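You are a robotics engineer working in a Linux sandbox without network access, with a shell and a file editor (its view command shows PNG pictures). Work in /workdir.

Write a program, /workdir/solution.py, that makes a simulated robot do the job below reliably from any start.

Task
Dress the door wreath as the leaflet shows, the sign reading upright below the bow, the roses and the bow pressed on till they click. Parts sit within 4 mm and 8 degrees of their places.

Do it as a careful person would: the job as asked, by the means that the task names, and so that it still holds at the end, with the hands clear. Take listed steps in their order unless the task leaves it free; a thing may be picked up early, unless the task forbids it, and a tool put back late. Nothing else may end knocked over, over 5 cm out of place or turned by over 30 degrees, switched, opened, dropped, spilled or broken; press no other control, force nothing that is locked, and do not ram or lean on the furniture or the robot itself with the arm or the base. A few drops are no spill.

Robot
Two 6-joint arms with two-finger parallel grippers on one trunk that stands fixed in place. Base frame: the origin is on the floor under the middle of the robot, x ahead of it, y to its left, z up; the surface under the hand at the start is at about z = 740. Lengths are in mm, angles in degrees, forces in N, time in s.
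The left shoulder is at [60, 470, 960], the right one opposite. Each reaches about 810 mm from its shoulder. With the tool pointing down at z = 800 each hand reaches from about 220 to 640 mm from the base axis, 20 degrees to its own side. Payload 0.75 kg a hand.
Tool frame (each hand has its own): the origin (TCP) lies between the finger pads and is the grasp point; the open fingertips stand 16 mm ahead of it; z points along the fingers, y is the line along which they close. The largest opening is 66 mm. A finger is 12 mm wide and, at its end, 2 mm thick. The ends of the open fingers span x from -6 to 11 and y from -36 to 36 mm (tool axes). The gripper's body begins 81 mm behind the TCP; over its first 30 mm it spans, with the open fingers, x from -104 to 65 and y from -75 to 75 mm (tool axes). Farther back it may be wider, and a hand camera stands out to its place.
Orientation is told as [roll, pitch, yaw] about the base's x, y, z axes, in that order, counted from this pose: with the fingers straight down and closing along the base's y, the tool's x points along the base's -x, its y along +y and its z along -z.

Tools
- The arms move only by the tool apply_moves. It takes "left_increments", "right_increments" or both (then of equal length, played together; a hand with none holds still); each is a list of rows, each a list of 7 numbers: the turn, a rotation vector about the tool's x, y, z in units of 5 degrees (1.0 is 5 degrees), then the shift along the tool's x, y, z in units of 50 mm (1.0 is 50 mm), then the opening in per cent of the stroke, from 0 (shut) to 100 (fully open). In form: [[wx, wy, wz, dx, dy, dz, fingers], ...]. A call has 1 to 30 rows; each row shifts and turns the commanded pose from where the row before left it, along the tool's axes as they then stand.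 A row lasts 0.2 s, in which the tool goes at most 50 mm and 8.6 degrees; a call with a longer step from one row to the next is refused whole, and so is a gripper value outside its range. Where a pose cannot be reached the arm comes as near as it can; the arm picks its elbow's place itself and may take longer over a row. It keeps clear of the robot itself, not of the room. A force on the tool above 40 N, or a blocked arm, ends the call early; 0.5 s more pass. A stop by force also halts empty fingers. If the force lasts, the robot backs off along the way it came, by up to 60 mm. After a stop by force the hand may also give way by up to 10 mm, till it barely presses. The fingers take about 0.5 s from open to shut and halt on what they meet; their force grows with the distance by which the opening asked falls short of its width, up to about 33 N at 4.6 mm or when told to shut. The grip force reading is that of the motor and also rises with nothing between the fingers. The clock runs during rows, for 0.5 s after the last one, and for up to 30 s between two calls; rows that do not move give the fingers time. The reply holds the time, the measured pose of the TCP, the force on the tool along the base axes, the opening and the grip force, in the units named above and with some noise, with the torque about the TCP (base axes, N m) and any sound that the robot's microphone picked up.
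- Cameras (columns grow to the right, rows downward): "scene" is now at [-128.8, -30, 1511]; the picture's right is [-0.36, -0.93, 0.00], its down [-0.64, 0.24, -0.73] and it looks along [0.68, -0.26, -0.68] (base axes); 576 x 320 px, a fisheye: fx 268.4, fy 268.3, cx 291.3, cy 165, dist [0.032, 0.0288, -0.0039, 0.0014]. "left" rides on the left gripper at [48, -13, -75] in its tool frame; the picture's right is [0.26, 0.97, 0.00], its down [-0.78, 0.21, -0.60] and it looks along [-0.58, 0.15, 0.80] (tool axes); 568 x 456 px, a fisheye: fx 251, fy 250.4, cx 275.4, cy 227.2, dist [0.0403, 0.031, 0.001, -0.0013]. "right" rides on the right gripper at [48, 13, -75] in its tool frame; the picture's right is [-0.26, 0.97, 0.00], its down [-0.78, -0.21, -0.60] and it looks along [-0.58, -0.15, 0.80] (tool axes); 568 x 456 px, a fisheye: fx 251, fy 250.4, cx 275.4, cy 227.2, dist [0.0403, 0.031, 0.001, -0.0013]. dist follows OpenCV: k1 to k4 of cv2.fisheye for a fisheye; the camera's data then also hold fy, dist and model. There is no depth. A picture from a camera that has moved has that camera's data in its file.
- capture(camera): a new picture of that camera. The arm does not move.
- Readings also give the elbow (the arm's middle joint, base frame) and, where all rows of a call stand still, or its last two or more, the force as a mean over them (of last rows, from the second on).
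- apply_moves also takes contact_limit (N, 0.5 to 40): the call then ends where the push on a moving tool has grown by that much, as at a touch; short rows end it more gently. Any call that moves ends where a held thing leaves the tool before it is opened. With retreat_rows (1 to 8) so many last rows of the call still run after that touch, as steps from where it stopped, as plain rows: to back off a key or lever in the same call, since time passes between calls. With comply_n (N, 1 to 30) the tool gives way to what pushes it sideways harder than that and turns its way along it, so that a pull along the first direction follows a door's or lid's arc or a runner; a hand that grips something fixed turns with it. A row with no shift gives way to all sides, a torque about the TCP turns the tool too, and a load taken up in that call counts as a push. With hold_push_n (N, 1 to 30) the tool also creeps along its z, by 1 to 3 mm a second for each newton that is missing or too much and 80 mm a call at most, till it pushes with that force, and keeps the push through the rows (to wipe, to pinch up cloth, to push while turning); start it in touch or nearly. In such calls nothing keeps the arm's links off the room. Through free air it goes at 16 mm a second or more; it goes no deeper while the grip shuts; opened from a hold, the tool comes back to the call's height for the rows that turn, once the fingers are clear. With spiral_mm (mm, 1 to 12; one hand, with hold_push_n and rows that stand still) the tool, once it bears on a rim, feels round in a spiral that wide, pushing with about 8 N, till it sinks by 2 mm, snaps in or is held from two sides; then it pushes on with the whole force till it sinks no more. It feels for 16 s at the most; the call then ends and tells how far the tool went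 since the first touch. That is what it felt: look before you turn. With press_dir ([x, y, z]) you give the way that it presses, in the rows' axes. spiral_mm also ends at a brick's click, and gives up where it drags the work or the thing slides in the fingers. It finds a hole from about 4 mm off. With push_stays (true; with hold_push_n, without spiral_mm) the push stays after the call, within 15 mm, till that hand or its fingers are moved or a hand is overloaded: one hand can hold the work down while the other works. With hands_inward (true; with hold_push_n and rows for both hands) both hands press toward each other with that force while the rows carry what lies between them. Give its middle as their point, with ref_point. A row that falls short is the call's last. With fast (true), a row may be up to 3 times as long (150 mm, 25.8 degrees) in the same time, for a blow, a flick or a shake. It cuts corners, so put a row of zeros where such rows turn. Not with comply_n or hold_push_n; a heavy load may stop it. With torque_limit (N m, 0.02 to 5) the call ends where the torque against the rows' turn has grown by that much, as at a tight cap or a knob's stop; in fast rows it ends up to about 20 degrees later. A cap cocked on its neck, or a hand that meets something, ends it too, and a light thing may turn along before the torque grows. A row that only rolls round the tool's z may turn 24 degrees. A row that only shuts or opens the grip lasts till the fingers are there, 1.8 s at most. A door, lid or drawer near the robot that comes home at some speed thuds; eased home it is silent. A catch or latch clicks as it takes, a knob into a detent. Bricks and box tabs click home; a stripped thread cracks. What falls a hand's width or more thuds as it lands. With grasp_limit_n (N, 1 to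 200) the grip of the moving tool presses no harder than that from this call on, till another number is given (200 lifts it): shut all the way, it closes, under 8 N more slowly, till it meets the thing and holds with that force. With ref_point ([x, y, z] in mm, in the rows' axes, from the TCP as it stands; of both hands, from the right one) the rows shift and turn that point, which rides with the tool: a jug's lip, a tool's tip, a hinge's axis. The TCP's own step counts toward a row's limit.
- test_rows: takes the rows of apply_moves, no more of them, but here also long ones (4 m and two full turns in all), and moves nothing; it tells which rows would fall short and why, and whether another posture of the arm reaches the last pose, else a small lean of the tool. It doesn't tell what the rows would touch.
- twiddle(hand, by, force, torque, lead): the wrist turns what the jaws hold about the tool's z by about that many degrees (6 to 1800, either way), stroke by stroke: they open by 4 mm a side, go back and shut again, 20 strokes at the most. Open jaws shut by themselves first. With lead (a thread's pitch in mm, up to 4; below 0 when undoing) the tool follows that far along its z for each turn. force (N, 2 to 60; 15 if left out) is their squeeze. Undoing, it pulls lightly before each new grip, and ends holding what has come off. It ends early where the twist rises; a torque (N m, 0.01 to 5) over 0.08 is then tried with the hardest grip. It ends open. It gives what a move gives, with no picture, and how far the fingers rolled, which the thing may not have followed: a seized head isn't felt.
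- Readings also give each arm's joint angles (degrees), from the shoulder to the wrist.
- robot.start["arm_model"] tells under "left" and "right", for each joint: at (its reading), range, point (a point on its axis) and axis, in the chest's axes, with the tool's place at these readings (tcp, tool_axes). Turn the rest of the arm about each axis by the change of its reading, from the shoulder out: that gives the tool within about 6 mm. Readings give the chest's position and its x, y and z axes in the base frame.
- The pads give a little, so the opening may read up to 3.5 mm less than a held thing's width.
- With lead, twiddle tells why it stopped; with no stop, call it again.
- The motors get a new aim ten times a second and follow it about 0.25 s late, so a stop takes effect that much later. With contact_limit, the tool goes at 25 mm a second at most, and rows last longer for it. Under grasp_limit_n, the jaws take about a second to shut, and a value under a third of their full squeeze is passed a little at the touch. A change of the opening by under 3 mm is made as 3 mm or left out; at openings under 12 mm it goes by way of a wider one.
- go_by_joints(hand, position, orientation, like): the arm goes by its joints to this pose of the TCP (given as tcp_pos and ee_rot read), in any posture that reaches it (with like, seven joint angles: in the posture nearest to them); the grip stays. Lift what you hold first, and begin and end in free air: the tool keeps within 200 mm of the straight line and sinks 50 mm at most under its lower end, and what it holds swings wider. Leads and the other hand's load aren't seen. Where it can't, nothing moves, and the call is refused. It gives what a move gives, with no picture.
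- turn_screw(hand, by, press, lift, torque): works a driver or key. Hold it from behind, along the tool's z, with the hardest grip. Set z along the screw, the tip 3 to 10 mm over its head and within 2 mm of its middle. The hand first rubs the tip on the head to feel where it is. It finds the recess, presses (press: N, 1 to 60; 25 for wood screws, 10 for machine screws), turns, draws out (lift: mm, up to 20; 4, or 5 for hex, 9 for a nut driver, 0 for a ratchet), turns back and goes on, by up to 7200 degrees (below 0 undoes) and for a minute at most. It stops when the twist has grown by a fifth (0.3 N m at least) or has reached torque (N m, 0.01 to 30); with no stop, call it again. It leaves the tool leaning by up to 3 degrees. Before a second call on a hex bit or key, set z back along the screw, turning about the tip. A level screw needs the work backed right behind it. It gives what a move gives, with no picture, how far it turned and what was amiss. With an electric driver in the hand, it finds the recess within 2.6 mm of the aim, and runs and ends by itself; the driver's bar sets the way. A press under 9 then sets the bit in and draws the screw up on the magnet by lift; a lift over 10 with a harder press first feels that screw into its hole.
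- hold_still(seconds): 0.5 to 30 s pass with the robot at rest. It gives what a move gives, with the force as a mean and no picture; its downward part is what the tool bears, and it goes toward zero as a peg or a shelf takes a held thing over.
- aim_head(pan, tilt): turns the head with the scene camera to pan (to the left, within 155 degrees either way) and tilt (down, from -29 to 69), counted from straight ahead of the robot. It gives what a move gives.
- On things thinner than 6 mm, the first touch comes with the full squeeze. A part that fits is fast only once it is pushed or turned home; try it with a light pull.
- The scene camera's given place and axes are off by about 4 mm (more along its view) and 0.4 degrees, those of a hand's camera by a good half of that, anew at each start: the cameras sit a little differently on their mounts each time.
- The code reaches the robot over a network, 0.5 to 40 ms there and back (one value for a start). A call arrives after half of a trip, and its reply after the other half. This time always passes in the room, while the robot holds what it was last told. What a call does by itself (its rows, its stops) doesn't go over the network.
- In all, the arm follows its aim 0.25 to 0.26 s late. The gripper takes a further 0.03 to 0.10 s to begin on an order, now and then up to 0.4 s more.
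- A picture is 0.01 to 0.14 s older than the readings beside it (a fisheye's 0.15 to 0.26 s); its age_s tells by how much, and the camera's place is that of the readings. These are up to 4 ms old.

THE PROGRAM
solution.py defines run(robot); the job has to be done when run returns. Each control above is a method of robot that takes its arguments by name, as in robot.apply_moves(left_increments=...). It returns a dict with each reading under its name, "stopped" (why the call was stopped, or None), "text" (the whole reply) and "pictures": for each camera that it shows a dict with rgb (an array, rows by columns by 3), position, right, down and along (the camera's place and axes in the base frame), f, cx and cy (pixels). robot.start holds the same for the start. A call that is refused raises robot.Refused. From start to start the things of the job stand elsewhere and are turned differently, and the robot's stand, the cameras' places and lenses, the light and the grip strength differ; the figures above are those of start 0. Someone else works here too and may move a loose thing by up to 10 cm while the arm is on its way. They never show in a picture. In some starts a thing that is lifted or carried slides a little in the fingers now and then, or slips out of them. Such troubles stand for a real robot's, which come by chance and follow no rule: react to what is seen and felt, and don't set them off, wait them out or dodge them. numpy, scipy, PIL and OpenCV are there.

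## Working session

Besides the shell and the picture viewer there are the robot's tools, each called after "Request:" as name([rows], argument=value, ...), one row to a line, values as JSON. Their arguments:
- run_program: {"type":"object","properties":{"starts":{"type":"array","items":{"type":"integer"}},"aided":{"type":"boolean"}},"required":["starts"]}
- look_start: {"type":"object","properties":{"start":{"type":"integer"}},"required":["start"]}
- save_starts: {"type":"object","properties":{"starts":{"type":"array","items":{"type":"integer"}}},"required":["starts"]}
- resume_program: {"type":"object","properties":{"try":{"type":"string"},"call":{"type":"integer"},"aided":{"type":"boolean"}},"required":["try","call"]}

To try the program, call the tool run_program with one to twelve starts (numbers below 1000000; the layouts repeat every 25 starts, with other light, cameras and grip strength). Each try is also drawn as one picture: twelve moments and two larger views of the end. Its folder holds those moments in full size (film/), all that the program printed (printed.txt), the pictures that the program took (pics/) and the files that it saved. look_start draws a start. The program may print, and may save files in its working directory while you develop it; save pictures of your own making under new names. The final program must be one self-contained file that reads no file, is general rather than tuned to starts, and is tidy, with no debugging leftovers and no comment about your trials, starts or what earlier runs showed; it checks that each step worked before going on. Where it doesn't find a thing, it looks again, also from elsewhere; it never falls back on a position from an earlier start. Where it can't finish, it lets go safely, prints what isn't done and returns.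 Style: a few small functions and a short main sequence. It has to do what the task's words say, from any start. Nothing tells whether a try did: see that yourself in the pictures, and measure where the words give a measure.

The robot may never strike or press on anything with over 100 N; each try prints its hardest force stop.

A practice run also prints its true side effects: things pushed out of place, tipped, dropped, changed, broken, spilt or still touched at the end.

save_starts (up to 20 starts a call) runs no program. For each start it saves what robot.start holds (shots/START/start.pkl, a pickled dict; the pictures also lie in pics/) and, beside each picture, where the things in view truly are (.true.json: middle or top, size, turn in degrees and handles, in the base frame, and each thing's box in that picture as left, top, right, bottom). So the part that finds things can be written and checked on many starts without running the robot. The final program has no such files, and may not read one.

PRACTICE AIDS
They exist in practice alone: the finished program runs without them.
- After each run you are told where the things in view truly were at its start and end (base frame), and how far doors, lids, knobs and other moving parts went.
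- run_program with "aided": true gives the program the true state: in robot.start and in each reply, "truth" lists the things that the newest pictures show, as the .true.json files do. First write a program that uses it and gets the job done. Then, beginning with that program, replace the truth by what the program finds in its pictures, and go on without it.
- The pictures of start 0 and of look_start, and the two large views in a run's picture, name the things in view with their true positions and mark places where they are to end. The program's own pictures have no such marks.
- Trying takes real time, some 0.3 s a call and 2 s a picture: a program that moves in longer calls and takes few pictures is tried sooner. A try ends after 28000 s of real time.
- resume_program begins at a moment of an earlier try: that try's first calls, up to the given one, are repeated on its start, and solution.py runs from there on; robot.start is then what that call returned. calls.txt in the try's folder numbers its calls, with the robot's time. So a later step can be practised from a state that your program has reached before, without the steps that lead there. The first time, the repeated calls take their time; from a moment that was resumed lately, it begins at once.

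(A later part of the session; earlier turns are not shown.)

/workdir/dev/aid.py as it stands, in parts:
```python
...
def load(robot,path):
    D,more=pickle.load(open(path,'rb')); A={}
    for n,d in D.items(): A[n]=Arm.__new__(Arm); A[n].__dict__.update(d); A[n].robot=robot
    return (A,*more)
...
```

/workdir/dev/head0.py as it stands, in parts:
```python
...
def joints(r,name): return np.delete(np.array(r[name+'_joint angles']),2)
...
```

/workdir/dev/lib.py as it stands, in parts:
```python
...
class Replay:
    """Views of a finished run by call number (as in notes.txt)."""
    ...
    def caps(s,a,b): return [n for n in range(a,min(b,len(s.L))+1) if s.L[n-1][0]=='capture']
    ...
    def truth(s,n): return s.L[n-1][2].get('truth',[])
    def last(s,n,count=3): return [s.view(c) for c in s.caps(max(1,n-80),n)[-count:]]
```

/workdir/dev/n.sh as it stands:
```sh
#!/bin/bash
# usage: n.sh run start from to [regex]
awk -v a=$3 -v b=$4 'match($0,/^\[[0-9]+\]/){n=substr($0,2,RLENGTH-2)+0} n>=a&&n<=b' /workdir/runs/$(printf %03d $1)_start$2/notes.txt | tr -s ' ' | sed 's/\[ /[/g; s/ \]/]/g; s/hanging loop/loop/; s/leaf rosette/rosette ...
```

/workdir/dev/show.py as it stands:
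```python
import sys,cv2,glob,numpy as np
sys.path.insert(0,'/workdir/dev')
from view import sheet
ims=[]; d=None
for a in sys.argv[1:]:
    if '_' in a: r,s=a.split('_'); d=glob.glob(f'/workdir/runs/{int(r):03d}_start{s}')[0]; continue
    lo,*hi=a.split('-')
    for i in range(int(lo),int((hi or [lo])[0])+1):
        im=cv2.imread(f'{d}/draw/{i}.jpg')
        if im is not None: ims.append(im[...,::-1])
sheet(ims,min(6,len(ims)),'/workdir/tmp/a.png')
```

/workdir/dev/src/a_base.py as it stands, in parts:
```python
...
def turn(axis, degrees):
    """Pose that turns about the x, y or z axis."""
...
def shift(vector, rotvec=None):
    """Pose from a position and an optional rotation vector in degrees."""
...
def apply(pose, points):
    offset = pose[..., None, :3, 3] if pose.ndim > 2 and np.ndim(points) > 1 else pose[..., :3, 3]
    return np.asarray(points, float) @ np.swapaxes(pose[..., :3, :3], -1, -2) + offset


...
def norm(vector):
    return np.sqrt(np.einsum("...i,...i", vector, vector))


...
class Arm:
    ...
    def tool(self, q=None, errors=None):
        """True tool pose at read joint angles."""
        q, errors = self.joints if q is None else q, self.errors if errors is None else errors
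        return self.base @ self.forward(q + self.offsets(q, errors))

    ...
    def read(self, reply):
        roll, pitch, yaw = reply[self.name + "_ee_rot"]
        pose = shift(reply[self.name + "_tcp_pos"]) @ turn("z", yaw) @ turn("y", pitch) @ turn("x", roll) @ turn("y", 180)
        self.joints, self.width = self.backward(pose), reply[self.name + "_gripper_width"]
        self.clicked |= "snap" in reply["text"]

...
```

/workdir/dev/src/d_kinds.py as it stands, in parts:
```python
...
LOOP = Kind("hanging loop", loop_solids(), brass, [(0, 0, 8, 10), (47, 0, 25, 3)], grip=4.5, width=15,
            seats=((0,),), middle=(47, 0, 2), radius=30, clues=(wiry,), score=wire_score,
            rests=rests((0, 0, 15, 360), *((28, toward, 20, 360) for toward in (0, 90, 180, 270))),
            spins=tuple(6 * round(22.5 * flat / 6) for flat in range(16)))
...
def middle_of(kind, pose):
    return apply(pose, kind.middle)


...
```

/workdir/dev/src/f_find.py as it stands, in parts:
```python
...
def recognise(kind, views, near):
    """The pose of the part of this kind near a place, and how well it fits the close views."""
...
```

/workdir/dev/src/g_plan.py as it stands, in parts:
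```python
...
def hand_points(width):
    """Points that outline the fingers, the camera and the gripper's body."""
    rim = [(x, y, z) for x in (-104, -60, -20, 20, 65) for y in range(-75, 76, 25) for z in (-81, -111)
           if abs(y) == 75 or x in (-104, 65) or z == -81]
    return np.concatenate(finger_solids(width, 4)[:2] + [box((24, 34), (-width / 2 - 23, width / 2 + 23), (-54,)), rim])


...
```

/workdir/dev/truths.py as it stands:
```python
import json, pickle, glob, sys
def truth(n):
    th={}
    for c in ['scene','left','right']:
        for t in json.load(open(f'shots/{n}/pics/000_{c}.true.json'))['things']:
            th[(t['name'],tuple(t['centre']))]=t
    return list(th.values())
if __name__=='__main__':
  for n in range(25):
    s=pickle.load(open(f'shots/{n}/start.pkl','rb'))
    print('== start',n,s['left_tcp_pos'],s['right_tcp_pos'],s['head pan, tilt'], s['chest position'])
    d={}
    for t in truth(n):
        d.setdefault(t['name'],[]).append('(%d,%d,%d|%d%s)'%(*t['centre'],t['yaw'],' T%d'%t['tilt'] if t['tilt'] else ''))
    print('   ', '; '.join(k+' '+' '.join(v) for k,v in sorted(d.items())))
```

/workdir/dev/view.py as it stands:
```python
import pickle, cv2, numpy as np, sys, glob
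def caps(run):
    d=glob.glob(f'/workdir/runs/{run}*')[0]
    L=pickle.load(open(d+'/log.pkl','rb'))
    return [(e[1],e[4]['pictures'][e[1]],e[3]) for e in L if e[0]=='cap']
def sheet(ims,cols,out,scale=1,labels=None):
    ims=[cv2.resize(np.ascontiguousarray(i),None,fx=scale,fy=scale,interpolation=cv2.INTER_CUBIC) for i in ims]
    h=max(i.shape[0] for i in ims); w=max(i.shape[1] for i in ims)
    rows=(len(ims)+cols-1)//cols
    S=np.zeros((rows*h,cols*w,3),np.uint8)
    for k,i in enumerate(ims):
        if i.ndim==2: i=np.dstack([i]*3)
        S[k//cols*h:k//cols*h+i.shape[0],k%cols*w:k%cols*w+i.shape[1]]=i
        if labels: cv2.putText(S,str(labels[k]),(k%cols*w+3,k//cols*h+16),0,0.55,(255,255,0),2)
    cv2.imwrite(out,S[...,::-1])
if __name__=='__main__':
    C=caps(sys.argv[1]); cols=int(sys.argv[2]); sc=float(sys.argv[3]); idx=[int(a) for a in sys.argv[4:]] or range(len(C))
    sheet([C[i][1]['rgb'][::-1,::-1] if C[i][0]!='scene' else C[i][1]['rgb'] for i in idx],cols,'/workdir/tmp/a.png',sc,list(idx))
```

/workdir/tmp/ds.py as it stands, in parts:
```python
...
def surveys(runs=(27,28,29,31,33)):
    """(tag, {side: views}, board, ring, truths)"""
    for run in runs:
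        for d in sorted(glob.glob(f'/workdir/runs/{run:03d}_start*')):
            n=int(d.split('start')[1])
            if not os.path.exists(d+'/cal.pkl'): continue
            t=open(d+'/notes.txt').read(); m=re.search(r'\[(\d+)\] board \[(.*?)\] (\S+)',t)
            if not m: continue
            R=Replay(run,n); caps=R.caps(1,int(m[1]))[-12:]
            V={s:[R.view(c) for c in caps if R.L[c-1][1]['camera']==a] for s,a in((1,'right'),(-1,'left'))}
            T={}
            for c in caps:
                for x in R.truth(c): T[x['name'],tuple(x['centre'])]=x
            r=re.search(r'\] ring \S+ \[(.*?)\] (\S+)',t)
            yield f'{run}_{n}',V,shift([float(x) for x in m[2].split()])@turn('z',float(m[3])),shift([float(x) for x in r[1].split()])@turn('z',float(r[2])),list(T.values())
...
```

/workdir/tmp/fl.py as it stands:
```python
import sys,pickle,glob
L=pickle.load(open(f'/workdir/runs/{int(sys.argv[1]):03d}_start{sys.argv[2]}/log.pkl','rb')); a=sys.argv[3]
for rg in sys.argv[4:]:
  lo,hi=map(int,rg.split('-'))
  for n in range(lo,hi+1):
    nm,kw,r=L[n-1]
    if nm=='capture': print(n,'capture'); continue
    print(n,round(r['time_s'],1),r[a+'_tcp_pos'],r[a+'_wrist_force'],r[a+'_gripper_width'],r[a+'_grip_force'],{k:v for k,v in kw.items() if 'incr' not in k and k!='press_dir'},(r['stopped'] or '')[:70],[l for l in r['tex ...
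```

View /workdir/tmp/a.png

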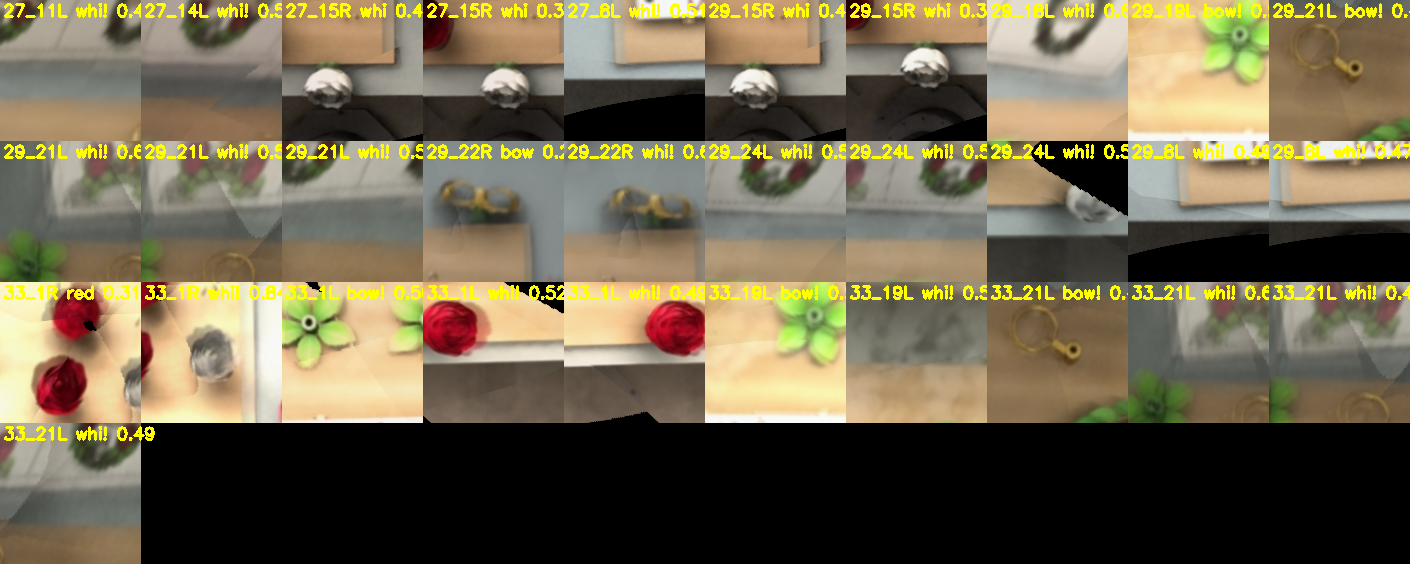

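```bash
cd /workdir && grep -E "inspect (white|bow|leaf)" runs/02[789]_start*/notes.txt | awk '{ for(i=1;i<=NF;i++) if ($i ~ /^-?[0-9]\.[0-9]+$/) {s=$i; break}; if (s<0.44 && s>0.2) print }' | sed 's/runs\///; s/\/notes.txt//' | cut -c1-130; cat > tmp/l6.py <<'E'
exec(open('/workdir/dev/lib.py').read())
import re
R=Replay(29,19); k=0
for l in open(R.d+'/notes.txt'):
    m=re.match(r'\[(\d+)\] inspect hanging loop (\S+) \[(.*?)\] (\d+) (-?\d+)',l)
    if m and float(m[2])>.26:
        V=R.last(int(m[1])); P=shift([float(x) for x in m[3].split()])@turn('z',float(m[5])); near=middle_of(LOOP,P); near[2]=749
        print(m[1],m[2],'->',round(float(recognise(LOOP,V,near)[1]),2)); k+=1
        if k>9: break
E
python3 tmp/l6.py
```

```text
027_start10:[1559] inspect leaf rosette 0.42 [486.5 -81.6 774.7] 0 54 parterr [-2.8  0.4 -0.3] T 0 yaw 0 #221
027_start10:[2458] inspect white rose 0.36 [ 484.4 -186.6  755.5] 58 94 parterr [ -1.6 -16.6  24.5] T 57 yaw -2 #367
027_start10:[2510] inspect white rose 0.28 [ 396.3 -333.5  755. ] 57 -16 parterr [-16.7   5.5  24. ] T 57 yaw 0 #373
027_start15:[1302] inspect white rose 0.25 [410.7 140.3 786.6] 0 1 parterr [-4.3  6.3 -0.4] T 0 yaw -3 #194
027_start16:[450] inspect leaf rosette 0.34 [720.2 404.4 737.2] 0 56 parterr [-11.3  12.3  -2.8] T 0 yaw 0 #52
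027_start16:[1601] inspect bow 0.36 [443.7  81.8 766.7] 38 -30 parterr [-0.3  7.7 37.7] T 37 yaw -6 #239
029_start16:[498] inspect leaf rosette 0.35 [718.4 406.2 736. ] 0 -15 parterr [-13.   14.1  -4. ] T 0 yaw 1 #58
029_start17:[773] inspect leaf rosette 0.23 [405.5 123.2 757.2] 45 -98 parterr [ 51.4   5.8 -17.8] T 0 yaw -24 #96
029_start20:[1249] inspect white rose 0.39 [ 510.5 -461.1  742.4] 0 4 parterr [-0.5 10.9  2.4] T 0 yaw 0 #170
029_start22:[1193] inspect white rose 0.27 [ 690.6 -283.   722.9] 0 3 parterr [394.6 -52.   -0.1] T 61 yaw -2 #175
029_start22:[1237] inspect white rose 0.28 [ 689.7 -282.9  723.8] 0 1 parterr [393.7 -51.9   0.8] T 61 yaw 2 #180
029_start22:[1281] inspect white rose 0.27 [ 690.3 -283.   722.9] 0 3 parterr [394.3 -52.   -0.1] T 61 yaw -2 #185
029_start22:[1325] inspect white rose 0.28 [ 689.6 -283.1  724.1] 0 -5 parterr [393.6 -52.1   1.1] T 61 yaw 2 #190
029_start22:[1370] inspect white rose 0.27 [ 689.7 -283.2  723.8] 0 4 parterr [393.7 -52.2   0.8] T 61 yaw -1 #195
029_start22:[1852] inspect bow 0.21 [512.6 -11.2 757.6] 0 174 parterr [-183.2  310.2   27.6] T 48 yaw -174 #282
029_start22:[1934] inspect bow 0.31 [ 680.6 -302.   747.6] 53 -7 parterr [-15.1  19.4  17.6] T 48 yaw 5 #293
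029_start22:[2041] inspect bow 0.32 [ 679.7 -302.4  748. ] 55 -6 parterr [-16.   19.1  18. ] T 48 yaw 6 #305
029_start22:[2356] inspect bow 0.31 [ 681.3 -302.2  747.2] 53 -7 parterr [-14.4  19.3  17.2] T 48 yaw 5 #341
029_start22:[2433] inspect bow 0.33 [ 680.7 -302.7  748.3] 53 -7 parterr [-15.1  18.8  18.3] T 48 yaw 5 #347
029_start22:[2608] inspect bow 0.31 [ 680.1 -302.2  748. ] 55 -5 parterr [-15.6  19.2  18. ] T 48 yaw 7 #367
029_start24:[1483] inspect white rose 0.39 [ 571.4 -162.3  726.5] 0 6 parterr [ -2.6  -2.3 -22.5] T 180 yaw 2 #210
029_start24:[1603] inspect white rose 0.42 [ 493.  -205.4  725.8] 0 -3 parterr [ -2.   -2.4 -23.2] T 180 yaw 0 #229
029_start24:[1721] inspect white rose 0.41 [ 491.2 -205.1  725.1] 0 -4 parterr [ -1.8  -2.1 -23.9] T 180 yaw 2 #248
029_start24:[1830] inspect white rose 0.41 [ 489.4 -205.   725. ] 0 -5 parterr [ -1.6  -2.  -24. ] T 180 yaw 1 #267
029_start24:[1950] inspect white rose 0.4 [ 485.7 -203.3  725.5] 0 9 parterr [ -2.3  -1.3 -23.5] T 180 yaw 3 #286
029_start24:[2063] inspect white rose 0.4 [ 493.  -204.4  725.2] 0 6 parterr [ -2.   -1.4 -23.8] T 180 yaw -2 #305
029_start24:[2110] inspect white rose 0.39 [ 493.  -204.2  725.1] 0 1 parterr [ -2.   -1.2 -23.9] T 180 yaw -1 #310
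029_start24:[2230] inspect white rose 0.38 [ 491.  -204.9  725.6] 0 6 parterr [ -2.   -1.9 -23.4] T 180 yaw 0 #329
594 0.27 -> 0.0
824 0.34 -> 0.11
921 0.33 -> 0.05
1256 0.36 -> 0.08
1349 0.34 -> 0.0
```

```bash
cd /workdir && W=165 dev/n.sh 29 24 1130 1490 | grep -v "^\[[0-9]*\] \(ring\|settle\|note\)" | head -90
```

```text
[1134] inspect white rose 0.5 [312.7 -95.1 750.9] 0 7 parterr [-3.3 -3.1 5.9] T 10 yaw -2 #160
[1134] plan white rose 1 left 3.9
[1142] last look white rose 0.34 [0.6 0.9 0.3] parterr [-2.7 -2.1 6.2] T 10 yaw -2 #161
[1147] grab white rose 44.2 [1.3 -0.9 -0.5] [58.5 60.9 43 21 68.3 118.5]
[1150] in_hand white rose 0.3 [-0.3 0.2 -0.6] [-0.2 -0 -0] #162
[1150] goal 0 0.3
[1154] in_hand white rose 0.41 [-0.6 0.1 -0.6] [-0.3 -0 0] #163
[1159] in_hand white rose 0.43 [-0.6 0.1 -0.6] [-0.3 -0 0] #165
[1161] hover [0.1 0.3 13.3] [37 43 68 19 79 44] TRUE [0.7 -1 7.5] tilt 11 yaw -3
[1162] sink 1.28
[1163] >> [] stopped in row 3 (left hand): it sank and bears again, or is held from two sides; the commanded pose is now the measured one
[1163] seek False [-3.7 1 3.2]
[1164] press 13 False [-3.7 0.8 2.3]
[1165] press 18 False [-3.9 1.3 -1.3]
[1166] press 23 False [-3.9 1.2 -1.6]
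[1167] press 28 False [-3.9 1.2 -1.7]
[1173] in_hand white rose 0.5 [-0.6 0.1 -0.7] [-0.3 -0 0] #167
[1176] in_hand white rose 0.48 [-0.7 0.1 -0.7] [-0.4 -0 0] #169
[1180] hover [-0.1 -0.1 15.2] [38 42 69 18 79 45] TRUE [-1.3 -3 9.5] tilt 11 yaw -3
[1181] sink 0.21
[1182] >> [] stopped in row 3 (left hand): it sank and bears again, or is held from two sides; the commanded pose is now the measured one
[1182] seek False [-0.8 0.6 3.7]
[1183] press 13 False [-1 1 1.6]
[1184] press 18 False [-1.2 1.5 -1]
[1185] press 23 False [-1.2 1.4 -1.4]
[1186] press 28 False [-1.3 1.4 -1.6]
[1192] in_hand white rose 0.5 [-0.6 0.1 -0.7] [-0.4 -0 0] #171
[1195] in_hand white rose 0.48 [-0.7 0.1 -0.6] [-0.4 -0 0] #173
[1198] hover [0 -0.3 14.4] [37 42 69 18 78 44] TRUE [1.7 0 8.5] tilt 11 yaw -3
[1199] sink 0.06
[1200] seek False [5.2 -0.1 0.5]
[1201] press 13 False [5.2 -0.6 0.1]
[1202] press 18 False [5 -1 0.1]
[1203] press 23 False [5.1 -1.2 -0.1]
[1204] press 28 False [5.2 -1.4 -0.2]
[1206] TROUBLE the white rose would not go onto its peg
[1210] put back 2 0.1 [399.5 290.3 749.1]
[1215] in_hand white rose 0.5 [-0.7 0.1 -0.7] [-0.3 -0 0] #175
[1228] reach white rose (2,) right [1.5918242766904773, 0.28771893337229426]
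[1261] inspect white rose 0.6 [507.1 -169.4 747.9] 0 -1 parterr [-1.9 -1.4 -1.1] T 0 yaw -1 #179
[1261] plan white rose 1 right 2.4
[1268] last look white rose 0.4 [-0.7 0.1 0.2] parterr [-2.6 -1.4 -1] T 0 yaw -1 #180
[1274] grab white rose 44.2 [0.5 -0.2 -0.1] [43.3 41.4 89.1 -46.7 39.6 90.5]
[1277] in_hand white rose 0.35 [0.7 -1 -0] [1.1 0.2 -0.7] #181
[1277] goal 0 1.5
[1281] in_hand white rose 0.35 [0.7 -1 -0] [1.1 0.2 -0.7] #182
[1284] in_hand white rose 0.33 [0.7 -1 -0] [1 0.2 -0.6] #184
[1290] TROUBLE the right arm stopped short: something is in the way
[1291] put back 4 0.8 [580.2 -204.4 748.9]
[1295] in_hand white rose 0.31 [0.7 -0.9 0] [1 0.2 -0.6] #186
[1310] reach white rose (2,) right [1.5994765804896414, 0.32001963566636116]
[1342] inspect white rose 0.6 [485.5 -325.3 747.2] 0 4 parterr [-2.5 -2.3 -1.8] T 0 yaw 0 #190
[1342] plan white rose 1 right 2.4
[1349] last look white rose 0.47 [-0.9 0.6 0.2] parterr [-3.5 -1.7 -1.6] T 0 yaw 0 #191
[1352] grab white rose 44.9 [0.4 0.1 -1] [32.4 33.9 105.4 -50.2 45.3 114.2]
[1355] in_hand white rose 0.34 [1.1 -0.7 -0.1] [0.6 0.3 -0.5] #192
[1355] goal 0 1.5
[1359] in_hand white rose 0.31 [1.1 -0.7 0] [0.6 0.2 -0.5] #193
[1362] in_hand white rose 0.29 [1.1 -0.7 0.1] [0.5 0.2 -0.4] #195
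[1371] hover [0.2 0 14] [61 57 48 -8 40 14] TRUE [-0 4.2 10.5] tilt 1 yaw 0
[1372] sink 2.22
[1373] >> [] stopped in row 3 (right hand): it sank and bears again, or is held from two sides; the commanded pose is now the measured one
[1373] seek False [0.3 -3.5 3.6]
[1374] press 13 False [0 -3.8 3.1]
[1375] >> ['heard: snap'] None
[1375] press 18 True [-0.1 -4.2 2.1]
[1381] reach white rose (4,) left [0.4944430061881462, 0.5381080341393327]
[1415] inspect white rose 0.58 [405.2 285.6 748.6] 0 2 parterr [-0.8 -1.4 -0.4] T 0 yaw -2 #200
[1415] plan white rose 1 left 0.9
[1422] last look white rose 0.49 [-0.2 -0 0.2] parterr [-1.1 -1.5 -0.2] T 0 yaw -3 #201
[1425] grab white rose 45.2 [0.4 -0.7 -0.9] [26.6 28.6 105.9 4.4 49.9 -21.2]
[1428] in_hand white rose 0.5 [0.5 0.5 0.4] [-0.6 0.1 -0.1] #202
[1428] goal 0 0.3
[1432] in_hand white rose 0.53 [0.5 0.5 0.3] [-0.6 0 -0.1] #203
[1436] in_hand white rose 0.52 [0.5 0.4 0.3] [-0.5 0 -0.1] #205
[1439] hover [-0.1 -0.7 15.1] [59 45 62 6 78 -12] TRUE [-0.2 -2 14.5] tilt 0 yaw -3
[1440] sink -1.37
[1441] >> [] stopped in row 3 (left hand): it sank and bears again, or is held from two sides; the commanded pose is now the measured one
[1441] seek False [1.2 -0.7 1.8]
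[1442] press 13 False [1.1 -0.9 1]
[1443] >> ['heard: snap'] None
[1443] press 18 True [1.3 -0.7 0.1]
[1449] reach white rose (6,) right [0.31394256314342756, 0.9204265533809742]
[1483] inspect white rose 0.39 [571.4 -162.3 726.5] 0 6 parterr [-2.6 -2.3 -22.5] T 180 yaw 2 #210
[1483] plan white rose 1 right 3.2
[1490] last look white rose 0.27 [-0.5 0.3 -0.4] parterr [-3.1 -2.1 -22.8] T 180 yaw 2 #211
```

```bash
cd /workdir && python3 tmp/fl.py 29 24 right 1272-1304; python3 dev/show.py 29_24 160-162 180-186 208-211; python3 - <<'E'
exec(open('/workdir/dev/lib.py').read())
R=Replay(29,24)
for c in R.caps(1260,1330): print(c,R.L[c-1][1]['camera'],[(t['centre'],t['tilt']) for t in R.truth(c) if 'white' in t['name'] and t['centre'][1]<0])
E
```

```text
1272 1754.1 [510.6, -171.3, 784.2] [5.7, 6.4, -4.2] 66.0 0.0 {}  []
1273 1755.5 [510.9, -172.9, 783.8] [5.5, 5.8, 0.2] 44.2 33.0 {'grasp_limit_n': 40}  []
1274 1756.4 [510.8, -172.9, 783.9] [6.1, 5.1, -0.8] 44.2 33.1 {'grasp_limit_n': 40}  []
1275 1758.3 [510.2, -173.8, 813.2] [-0.1, 1.4, -5.4] 44.2 32.5 {}  []
1276 1759.0 [510.3, -173.7, 814.0] [1.1, 1.1, -4.7] 44.2 32.7 {}  []
1277 capture
1278 1761.1 [510.4, -173.3, 893.0] [0.4, -0.8, -4.7] 44.2 32.7 {}  []
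1279 1765.0 [408.0, 122.0, 892.6] [-6.3, -11.0, -0.3] 44.2 33.2 {}  []
1280 1765.7 [408.4, 123.0, 893.0] [-7.2, -12.1, -0.7] 44.2 32.6 {}  []
1281 capture
1282 1768.5 [412.0, 125.1, 844.7] [1.2, 1.7, 2.4] 44.2 33.0 {}  []
1283 1769.2 [411.9, 125.1, 844.0] [1.5, 0.5, 3.0] 44.2 33.2 {}  []
1284 capture
1285 1770.7 [409.7, 126.7, 834.8] [-2.1, -2.8, 2.1] 44.2 32.6 {}  []
1286 1771.6 [409.6, 127.0, 834.6] [7.8, 15.5, -3.4] 44.2 32.6 {}  []
1287 1772.6 [410.0, 126.9, 835.4] [7.6, 14.8, -2.8] 44.2 33.2 {}  []
1288 1773.5 [408.3, 126.3, 835.8] [7.4, 14.4, -3.6] 44.2 32.9 {}  []
1289 1774.6 [410.5, 129.6, 842.0] [-3.5, -5.8, 1.5] 44.2 33.6 {}  []
1290 1775.3 [410.3, 129.6, 841.3] [3.9, 9.9, -1.1] 44.2 32.5 {}  []
1291 1776.8 [408.6, 128.3, 892.0] [0.1, 1.9, -3.8] 44.2 33.3 {}  []
1292 1780.9 [580.9, -206.8, 892.4] [9.3, 6.4, -1.6] 44.2 33.5 {}  []
1293 1782.7 [583.7, -207.8, 831.7] [-0.5, 0.0, 2.5] 44.2 33.2 {}  []
1294 1783.4 [583.8, -207.8, 831.4] [-0.2, 0.1, 2.6] 44.2 33.0 {}  []
1295 capture
1296 1785.5 [584.9, -208.1, 792.5] [-1.8, -0.3, 2.4] 44.2 32.9 {}  []
1297 1786.6 [585.9, -207.3, 785.1] [-5.0, -3.8, 2.8] 44.2 33.2 {}  []
1298 1787.5 [586.2, -206.7, 783.2] [-1.7, -1.5, 4.8] 44.2 33.1 {}  []
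1299 1788.6 [586.4, -206.5, 783.6] [0.6, 1.0, -0.1] 58.1 0.0 {}  []
1300 1789.5 [586.3, -206.5, 783.5] [1.9, 1.2, 0.1] 58.1 0.0 {}  []
1301 1791.4 [586.1, -205.3, 815.8] [2.8, 1.7, -4.2] 58.1 0.1 {}  []
1302 1792.8 [586.1, -205.5, 815.9] [1.4, 0.7, 0.7] 64.0 0.0 {}  []
1303 1793.7 [586.0, -205.5, 815.8] [1.5, 0.6, 0.2] 64.0 0.1 {}  []
1304 1794.4 [586.0, -205.5, 815.8] [1.6, 1.4, -1.1] 64.0 0.1 {}  []
1261 right [([509.0, -168.0, 769.0], 0), ([488.0, -323.0, 769.0], 0)]
1268 right [([509.0, -168.0, 769.0], 0), ([488.0, -323.0, 769.0], 0)]
1277 right [([508.0, -169.0, 800.0], 1), ([488.0, -323.0, 769.0], 0)]
1281 right [([488.0, -323.0, 769.0], 0)]
1284 right [([488.0, -323.0, 769.0], 0)]
1295 right [([582.0, -203.0, 818.0], 1), ([488.0, -323.0, 769.0], 0)]
1313 right [([583.0, -202.0, 769.0], 0), ([488.0, -323.0, 769.0], 0)]
1316 right [([583.0, -202.0, 769.0], 0), ([488.0, -323.0, 769.0], 0)]
1319 right [([583.0, -202.0, 769.0], 0), ([488.0, -323.0, 769.0], 0)]
1322 right [([583.0, -202.0, 769.0], 0), ([488.0, -323.0, 769.0], 0)]
1325 right [([583.0, -202.0, 769.0], 0), ([488.0, -323.0, 769.0], 0)]
1328 right [([583.0, -202.0, 769.0], 0), ([488.0, -323.0, 769.0], 0)]
```

View /workdir/tmp/a.png

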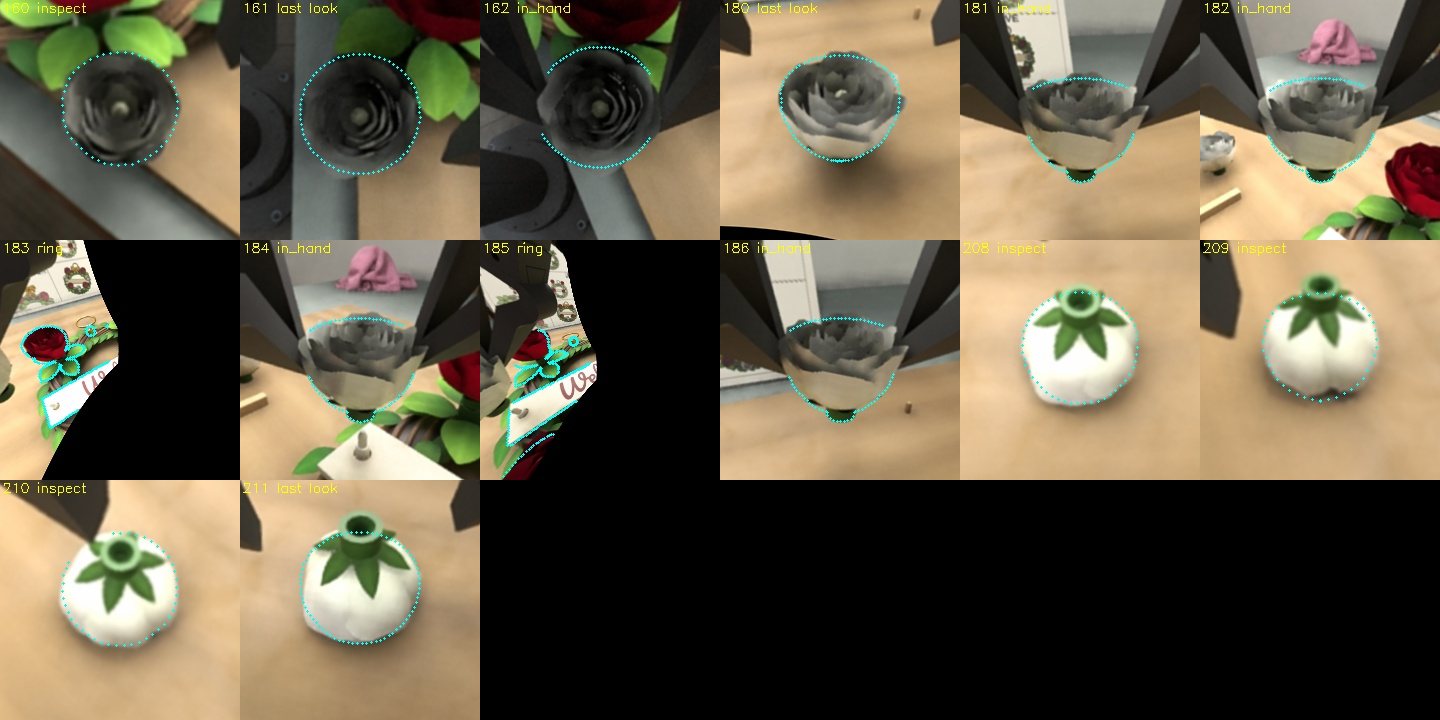

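```bash
cd /workdir && python3 - <<'E'
exec(open('/workdir/dev/lib.py').read())
R=Replay(29,24)
for c in R.caps(1328,1470): print(c,R.L[c-1][1]['camera'],[(t['centre'],t['tilt']) for t in R.truth(c) if 'white' in t['name'] and t['centre'][1]<-100])
E
python3 tmp/fl.py 29 24 right 1328-1371
```

```text
1328 right [([583.0, -202.0, 769.0], 0), ([488.0, -323.0, 769.0], 0)]
1332 right [([583.0, -202.0, 769.0], 0), ([488.0, -323.0, 769.0], 0)]
1337 right [([583.0, -202.0, 769.0], 0), ([488.0, -323.0, 769.0], 0)]
1342 right [([583.0, -202.0, 769.0], 0), ([488.0, -323.0, 769.0], 0)]
1349 right [([583.0, -202.0, 769.0], 0), ([488.0, -323.0, 769.0], 0)]
1355 right [([583.0, -202.0, 769.0], 0), ([487.0, -322.0, 802.0], 1)]
1359 right [([583.0, -202.0, 769.0], 0)]
1362 right [([583.0, -202.0, 769.0], 0)]
1371 right [([583.0, -202.0, 769.0], 0)]
1386 left [([583.0, -202.0, 769.0], 0)]
1389 left [([583.0, -202.0, 769.0], 0)]
1392 left [([583.0, -202.0, 769.0], 0)]
1395 left [([583.0, -202.0, 769.0], 0)]
1398 left [([583.0, -202.0, 769.0], 0)]
1401 left [([583.0, -202.0, 769.0], 0)]
1405 left [([583.0, -202.0, 769.0], 0)]
1410 left [([583.0, -202.0, 769.0], 0)]
1415 left [([583.0, -202.0, 769.0], 0)]
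1422 left [([583.0, -202.0, 769.0], 0)]
1428 left [([583.0, -202.0, 769.0], 0)]
1432 left [([583.0, -202.0, 769.0], 0)]
1436 left [([583.0, -202.0, 769.0], 0)]
1439 left [([583.0, -202.0, 769.0], 0)]
1454 right [([583.0, -202.0, 769.0], 0)]
1457 right [([583.0, -202.0, 769.0], 0)]
1460 right [([583.0, -202.0, 769.0], 0)]
1463 right [([583.0, -202.0, 769.0], 0)]
1466 right [([583.0, -202.0, 769.0], 0)]
1469 right [([583.0, -202.0, 769.0], 0)]
1328 capture
1329 1830.1 [450.2, -301.8, 895.6] [6.1, 3.4, -1.6] 64.0 0.0 {}  []
1330 1831.4 [454.0, -305.3, 858.4] [0.9, 1.4, 2.7] 64.0 0.1 {}  []
1331 1832.1 [454.0, -305.7, 857.7] [1.8, 1.3, 2.6] 64.0 0.1 {}  []
1332 capture
1333 1833.5 [453.5, -306.5, 895.0] [0.8, -1.4, -3.8] 64.0 0.0 {}  []
1334 1837.4 [467.4, -359.8, 901.6] [7.9, 1.0, -1.9] 64.0 0.0 {}  []
1335 1838.7 [466.8, -359.9, 858.0] [1.8, 0.6, 2.2] 64.0 0.0 {}  []
1336 1839.4 [466.8, -359.9, 857.5] [-0.1, 0.0, 2.2] 64.0 0.0 {}  []
1337 capture
1338 1840.8 [465.3, -358.9, 897.6] [1.4, 0.6, -4.3] 64.0 0.1 {}  []
1339 1843.3 [470.1, -324.5, 894.6] [-5.5, -2.8, -0.9] 64.0 0.0 {}  []
1340 1844.4 [471.9, -325.6, 867.2] [0.9, 1.1, 2.2] 64.0 0.0 {}  []
1341 1845.1 [471.9, -325.6, 866.8] [0.8, 0.0, 3.0] 64.0 0.0 {}  []
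1342 capture
1343 1847.2 [471.6, -325.6, 866.3] [0.3, -0.2, 2.5] 64.0 0.1 {}  []
1344 1848.2 [471.5, -325.6, 866.1] [0.2, -0.5, 2.4] 64.0 0.0 {}  []
1345 1849.5 [471.8, -326.3, 897.5] [1.8, 0.7, -5.0] 64.0 0.0 {}  []
1346 1853.5 [485.3, -328.3, 893.9] [0.3, 0.1, 2.7] 64.0 0.1 {}  []
1347 1855.4 [486.5, -328.0, 816.0] [0.8, 1.1, 3.5] 64.0 0.1 {}  []
1348 1856.1 [486.5, -328.1, 815.7] [1.0, 0.5, 2.7] 64.0 0.0 {}  []
1349 capture
1350 1858.2 [486.5, -328.2, 782.8] [1.6, 0.9, 3.1] 64.0 0.0 {}  []
1351 1859.6 [486.5, -328.7, 782.2] [0.6, 1.0, 5.9] 44.9 33.1 {'grasp_limit_n': 40}  []
1352 1860.5 [486.5, -328.7, 782.2] [1.9, 1.0, 5.1] 44.9 33.2 {'grasp_limit_n': 40}  []
1353 1862.4 [486.2, -327.3, 813.9] [-0.6, 0.4, -3.8] 44.9 32.6 {}  []
1354 1863.1 [486.3, -327.0, 814.6] [1.8, 0.0, -5.2] 44.9 32.6 {}  []
1355 capture
1356 1865.2 [485.3, -327.0, 892.1] [-0.2, 0.0, -4.9] 44.9 33.2 {}  []
1357 1869.1 [407.9, 123.9, 891.9] [-7.4, -11.4, -0.7] 44.9 33.0 {}  []
1358 1869.8 [408.1, 124.6, 892.6] [-6.6, -10.7, -0.6] 44.9 32.4 {}  []
1359 capture
1360 1872.6 [411.6, 125.4, 840.9] [1.1, -1.5, 2.1] 44.9 32.7 {}  []
1361 1873.3 [411.6, 125.3, 840.7] [-0.5, -0.2, 2.8] 44.9 32.7 {}  []
1362 capture
1363 1874.8 [412.6, 126.1, 837.1] [6.2, 11.8, -2.7] 44.9 32.5 {}  []
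1364 1875.7 [410.5, 125.8, 833.9] [3.4, 6.9, -2.2] 44.9 33.1 {}  []
1365 1876.6 [408.6, 125.7, 834.4] [8.0, 13.6, -3.6] 44.9 32.3 {}  []
1366 1877.5 [407.1, 126.2, 836.6] [0.3, 1.2, -3.5] 44.9 32.7 {}  []
1367 1878.4 [408.8, 127.7, 839.1] [-6.5, -12.2, 0.7] 44.9 32.6 {}  []
1368 1879.3 [410.8, 127.0, 839.1] [-2.4, -3.5, 2.5] 44.9 32.6 {}  []
1369 1880.3 [410.6, 126.0, 837.7] [-5.0, -8.5, 0.9] 44.9 32.5 {}  []
1370 1881.2 [409.4, 126.8, 836.3] [-6.4, -11.3, 1.0] 44.9 32.8 {}  []
1371 capture
```

```bash
cd /workdir && python3 - <<'E'
exec(open('/workdir/dev/lib.py').read())
R=Replay(29,24)
for c in R.caps(1469,1492): print(c,R.L[c-1][1]['camera'],[(t['centre'],t['tilt']) for t in R.truth(c) if 'white' in t['name'] and t['centre'][1]<-100])
a=R.arms['right']
for n in range(1469,1484):
    if R.L[n-1][0]!='capture':
        a.read(R.L[n-1][2]); T=a.tool(); P=apply(T,hand_points(a.width)); print(n,T[:3,3].round(),a.joints.round(),'lowest',P[P[:,2].argmin()].round())
E
python3 tmp/fl.py 29 24 right 1469-1484; sed -n 1,12p runs/029_start24/printed.txt; ls runs/029_start24
```

```text
1469 right [([583.0, -202.0, 769.0], 0)]
1473 right [([574.0, -160.0, 769.0], 180)]
1478 right [([574.0, -160.0, 769.0], 180)]
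1483 right [([574.0, -160.0, 769.0], 180)]
1490 right [([574.0, -160.0, 769.0], 180)]
1470 [ 546. -185.  894.] [ 35.  37.  69. -14.  61.  52.] lowest [ 533. -217.  875.]
1471 [ 546. -185.  857.] [ 35.  39.  72. -16.  57.  55.] lowest [ 533. -218.  839.]
1472 [ 546. -185.  857.] [ 35.  39.  72. -16.  57.  55.] lowest [ 533. -218.  838.]
1474 [ 546. -187.  894.] [ 35.  36.  69. -15.  62.  54.] lowest [ 533. -219.  875.]
1475 [ 566. -236.  896.] [ 19.  35.  71.  19.  61. -57.] lowest [ 532. -228.  877.]
1476 [ 563. -236.  857.] [ 19.  37.  75.  20.  55. -59.] lowest [ 592. -254.  838.]
1477 [ 563. -236.  856.] [ 19.  38.  75.  20.  55. -59.] lowest [ 592. -254.  837.]
1479 [ 563. -237.  893.] [ 19.  35.  72.  19.  60. -57.] lowest [ 593. -255.  874.]
1480 [ 566. -204.  895.] [27. 46. 50.  2. 79. -2.] lowest [ 573. -239.  878.]
1481 [ 567. -204.  866.] [27. 47. 53.  2. 75. -2.] lowest [ 543. -178.  849.]
1482 [ 567. -205.  866.] [27. 47. 53.  2. 75. -2.] lowest [ 543. -178.  849.]
1469 capture
1470 2014.1 [545.7, -184.6, 894.6] [10.5, 7.3, -1.1] 64.0 0.0 {}  []
1471 2015.4 [546.1, -185.2, 857.7] [1.4, 1.0, 3.8] 64.0 0.0 {}  []
1472 2016.1 [546.0, -185.3, 857.3] [1.1, 0.6, 2.4] 64.0 0.0 {}  []
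1473 capture
1474 2017.5 [545.6, -186.9, 893.9] [1.2, 0.1, -3.6] 64.0 0.1 {}  []
1475 2021.4 [567.4, -235.2, 899.4] [10.6, 2.8, -1.8] 64.0 0.1 {}  []
1476 2022.8 [565.0, -235.1, 860.8] [1.2, 0.6, 2.2] 64.0 0.1 {}  []
1477 2023.5 [565.1, -235.3, 859.8] [0.7, 0.7, 2.4] 64.0 0.1 {}  []
1478 capture
1479 2024.8 [565.2, -235.7, 896.7] [1.0, 0.4, -4.5] 64.0 0.0 {}  []
1480 2027.2 [566.2, -202.2, 897.2] [-10.1, -5.1, -0.1] 64.0 0.0 {}  []
1481 2028.5 [567.1, -203.1, 868.1] [0.5, 0.2, 2.5] 64.0 0.1 {}  []
1482 2029.2 [567.0, -203.2, 867.6] [1.5, 0.4, 2.6] 64.0 0.1 {}  []
1483 capture
1484 2032.5 [566.8, -203.5, 866.6] [1.1, 0.4, 1.8] 64.0 0.1 {}  []
881 the red rose would not go onto its peg
1206 the white rose would not go onto its peg
1290 the right arm stopped short: something is in the way
1551 the white rose would not go onto its peg
1668 the white rose would not go onto its peg
1777 the white rose would not go onto its peg
1898 the white rose would not go onto its peg
2010 the white rose would not go onto its peg
2070 the white rose is no longer where it was
2178 the right arm stopped short: something is in the way
2297 the white rose would not go onto its peg
Not done: the white rose on the right peg (the white rose would not go onto its peg).
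cal.pkl
calls.txt
draw
film
film.png
log.pkl
notes.txt
pics
printed.txt
solution.py
```

```bash
cd /workdir && cat > tmp/pert.py <<'E'
import pickle,glob,sys,numpy as np
for run in sys.argv[1:]:
  for d in sorted(glob.glob(f'/workdir/runs/{int(run):03d}_start*')):
    try: L=pickle.load(open(d+'/log.pkl','rb'))
    except Exception: continue
    seen={}; out=[]; lowtimes=[]
    tcp=np.array([[r.get(a+'_tcp_pos',[0,0,2000]) for a in('left','right')] for _,_,r in L],float)
    known=[]
    for n,(nm,kw,r) in enumerate(L):
        T=[t for t in r.get('truth',[]) if any(k in t['name'] for k in('rose','bow','loop','sign','vine'))] if nm=='capture' else []
        for t in T:
            c=np.array(t['centre'])
            if c[2]>785 or t['foot_top_z'][0]>765: continue
            same=[k for k in known if k[0]==t['name'] and np.linalg.norm(k[1]-c)<8]
            if same: same[0][1:]=[c,n,t['tilt']]; continue
            # new place: was a hand near lately?
            near=[m for m in range(max(0,n-400),n) if (np.linalg.norm(tcp[m][:,:2]-c[:2],axis=1)<(140 if 'vine' in t['name'] else 70))[tcp[m][:,2]<835].any()]
            olds=[k for k in known if k[0]==t['name'] and np.linalg.norm(k[1]-c)<125 and not any(u['name']==t['name'] and np.linalg.norm(np.array(u['centre'])-k[1])<8 for u in T)]
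            for k in olds:
                touched=any((np.linalg.norm(tcp[m][:,:2]-k[1][:2],axis=1)<(150 if 'vine' in t['name'] else 75))[tcp[m][:,2]<835].any() for m in range(k[2],n))
                if not touched and n-k[2]<200: out.append(f"{t['name'][:10]} {k[2]+1}-{n+1} t={r['time_s']:.0f} {k[1][:2]}->{c[:2]} tilt {k[3]}->{t['tilt']}"); known=[q for q in known if q is not k]; break
            known.append([t['name'],c,n,t['tilt']])
    print(d.split('/')[-1],*out,sep='\n   ') if out else None
E
python3 tmp/pert.py 24 25 26 27 28 29 31 32 33
```

```text
Traceback (most recent call last):
  File "/workdir/tmp/pert.py", line 21, in <module>
    if not touched and n-k[2]<200: out.append(f"{t['name'][:10]} {k[2]+1}-{n+1} t={r['time_s']:.0f} {k[1][:2]}->{c[:2]} tilt {k[3]}->{t['tilt']}"); known=[q for q in known if q is not k]; break
                                                                                   ~^^^^^^^^^^
KeyError: 'time_s'
```

```bash
cd /workdir && sed -i "s/t={r\['time_s'\]:.0f} //" tmp/pert.py && python3 - <<'E'
s=open('/workdir/tmp/pert.py').read()
s=s.replace("""    known=[]
""","""    for m in range(1,len(L)):
        if tcp[m][0][2]==2000: tcp[m]=tcp[m-1]
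    known=[]
""")
open('/workdir/tmp/pert.py','w').write(s)
E
python3 tmp/pert.py 24 25 26 27 28 29 31 32 33
```

```text
027_start10
   hanging lo 2136-2144 [547. -18.]->[541. -27.] tilt 9->9
   hanging lo 2236-2248 [539. -27.]->[531. -36.] tilt 9->9
   hanging lo 2379-2391 [515. -48.]->[510. -60.] tilt 9->9
   hanging lo 2396-2410 [510. -60.]->[501. -76.] tilt 9->9
   hanging lo 2557-2569 [490. -56.]->[493. -46.] tilt 9->9
   hanging lo 2662-2670 [494. -44.]->[490. -56.] tilt 9->9
   hanging lo 2697-2712 [486. -58.]->[478. -72.] tilt 9->9
   hanging lo 3185-3194 [462. -98.]->[ 454. -107.] tilt 9->9
   leaf roset 4084-4226 [311.  10.]->[244.  -2.] tilt 14->6
   leaf roset 4084-4226 [239. -20.]->[ 235. -143.] tilt 14->6
   leaf roset 4226-4244 [244.  -2.]->[314.  24.] tilt 6->14
   leaf roset 4084-4244 [ 236. -161.]->[ 232. -143.] tilt 14->14
   hanging lo 4216-4331 [446. -91.]->[444. -80.] tilt 9->9
   leaf roset 4823-4827 [ 251. -127.]->[ 279. -120.] tilt 14->33
   leaf roset 4827-4832 [ 279. -120.]->[ 253. -130.] tilt 33->11
   vine ring 4985-4995 [317. -59.]->[307. -57.] tilt 0->14
   leaf roset 4836-4995 [256.  12.]->[305.  40.] tilt 10->14
   leaf roset 4998-5008 [306.  40.]->[309.  32.] tilt 10->14
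   leaf roset 4998-5008 [ 238. -133.]->[ 226. -134.] tilt 10->14
   leaf roset 5114-5125 [310.  23.]->[225.   1.] tilt 14->5
   leaf roset 5114-5125 [ 213. -135.]->[ 217. -139.] tilt 14->4
   leaf roset 5114-5162 [235.   4.]->[298.  28.] tilt 14->8
   leaf roset 5082-5206 [236.   7.]->[223.   1.] tilt 12->14
   leaf roset 5194-5206 [ 217. -140.]->[ 215. -140.] tilt 6->14
   leaf roset 5078-5219 [309.  32.]->[229.  -2.] tilt 14->5
   leaf roset 5211-5219 [ 216. -140.]->[ 217. -142.] tilt 13->4
   leaf roset 5225-5234 [229.  -2.]->[309.  20.] tilt 5->14
   leaf roset 5211-5234 [295.  28.]->[235.  -1.] tilt 13->14
   leaf roset 5225-5234 [ 217. -142.]->[ 215. -140.] tilt 5->14
   leaf roset 5211-5336 [223.   1.]->[284.  21.] tilt 13->14
   leaf roset 5222-5336 [229.  -2.]->[214. -11.] tilt 5->14
   leaf roset 5308-5336 [ 215. -140.]->[ 212. -152.] tilt 14->14
   red rose h 5308-5336 [ 209. -136.]->[ 207. -148.] tilt 14->14
   red rose h 5209-5336 [216.   5.]->[206.  -7.] tilt 14->14
   leaf roset 5308-5344 [307.  21.]->[283.  26.] tilt 14->33
   leaf roset 5308-5344 [232.   0.]->[221.  -3.] tilt 14->33
   leaf roset 5336-5344 [ 212. -152.]->[ 215. -142.] tilt 14->33
   red rose h 5336-5344 [ 207. -148.]->[ 204. -142.] tilt 14->26
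   red rose h 5336-5344 [206.  -7.]->[206.   2.] tilt 14->33
   leaf roset 5344-5348 [ 215. -142.]->[ 212. -144.] tilt 33->14
   red rose h 5344-5348 [ 204. -142.]->[ 209. -141.] tilt 26->14
   red rose h 5344-5348 [206.   2.]->[210.   0.] tilt 33->14
   leaf roset 5433-5443 [213.  -2.]->[215.   2.] tilt 14->24
   leaf roset 5433-5443 [ 208. -142.]->[ 204. -138.] tilt 14->24
   red rose h 5433-5443 [ 204. -139.]->[ 201. -136.] tilt 14->5
   red rose h 5433-5443 [207.   2.]->[204.   6.] tilt 14->24
   leaf roset 5344-5446 [221.  -3.]->[214.  -2.] tilt 33->14
   leaf roset 5443-5446 [ 204. -138.]->[ 211. -142.] tilt 24->14
   red rose h 5443-5446 [ 201. -136.]->[ 207. -139.] tilt 5->14
   red rose h 5443-5446 [204.   6.]->[207.   2.] tilt 24->14
   leaf roset 5547-5559 [ 204. -137.]->[ 197. -133.] tilt 14->20
   red rose h 5547-5559 [ 202. -135.]->[ 199. -132.] tilt 8->9
027_start11
   hanging lo 1153-1167 [560. -10.]->[559.  -2.] tilt 8->8
   hanging lo 1475-1490 [565.   4.]->[564. -66.] tilt 8->9
027_start13
   vine ring 12-16 [490. -20.]->[423.   0.] tilt 0->0
027_start14
   hanging lo 1469-1486 [576.  42.]->[572. -20.] tilt 10->10
   hanging lo 1497-1511 [572. -20.]->[558. -20.] tilt 10->10
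027_start15
   hanging lo 1151-1165 [561.  43.]->[551.  36.] tilt 10->9
027_start16
   hanging lo 1114-1132 [501. 107.]->[499.  94.] tilt 9->10
   hanging lo 1471-1489 [505.  87.]->[507.  69.] tilt 9->9
027_start4
   hanging lo 2480-2494 [605. -46.]->[604. -38.] tilt 9->9
   hanging lo 2800-2815 [611. -48.]->[597. -61.] tilt 9->8
027_start6
   hanging lo 996-1010 [516.  23.]->[515.  15.] tilt 8->9
027_start7
   hanging lo 1145-1159 [563.  23.]->[562.  32.] tilt 9->9
   hanging lo 1559-1574 [559.  35.]->[559. -14.] tilt 8->8
027_start9
   hanging lo 1154-1169 [563. -12.]->[558.  -5.] tilt 8->8
   hanging lo 1399-1414 [553.  -4.]->[558. -11.] tilt 9->9
028_start0
   vine ring 12-16 [490. -70.]->[429. -61.] tilt 0->0
029_start16
   hanging lo 880-893 [508. 111.]->[507. 103.] tilt 9->9
   hanging lo 1029-1045 [507. 106.]->[509.  94.] tilt 9->10
029_start17
   hanging lo 1555-1569 [561.  47.]->[558.  57.] tilt 9->9
   hanging lo 1652-1668 [558.  57.]->[508.  58.] tilt 9->10
   hanging lo 1677-1693 [508.  58.]->[507.  39.] tilt 10->10
029_start19
   red rose h 635-642 [ 289. -338.]->[ 338. -431.] tilt 0->180
029_start20
   hanging lo 1480-1494 [604.  -9.]->[600. -72.] tilt 9->9
029_start22
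   hanging lo 1017-1030 [552.  21.]->[546.  28.] tilt 9->9
   hanging lo 1441-1453 [542.  26.]->[544.  17.] tilt 9->9
   hanging lo 1479-1492 [543.  13.]->[544.   2.] tilt 9->9
029_start24
   hanging lo 1097-1110 [551.  14.]->[547.  21.] tilt 9->9
   white rose 1469-1473 [ 583. -202.]->[ 574. -160.] tilt 0->180
   hanging lo 1511-1519 [546.  28.]->[550.  43.] tilt 9->9
   hanging lo 1531-1539 [550.  43.]->[554.  60.] tilt 9->9
   hanging lo 1547-1557 [554.  60.]->[559.  80.] tilt 9->9
   hanging lo 1746-1754 [573.  69.]->[578.  87.] tilt 9->9
   hanging lo 1759-1767 [578.  87.]->[582. 103.] tilt 9->9
   hanging lo 1894-1903 [582. 103.]->[585. 116.] tilt 9->9
   hanging lo 1976-1984 [585. 116.]->[590. 132.] tilt 9->9
   hanging lo 2140-2148 [599. 137.]->[602. 154.] tilt 9->9
   hanging lo 2161-2169 [602. 154.]->[605. 172.] tilt 9->9
   hanging lo 2260-2268 [605. 172.]->[608. 183.] tilt 9->9
029_start8
   hanging lo 957-970 [556.  35.]->[554.  44.] tilt 9->9
```

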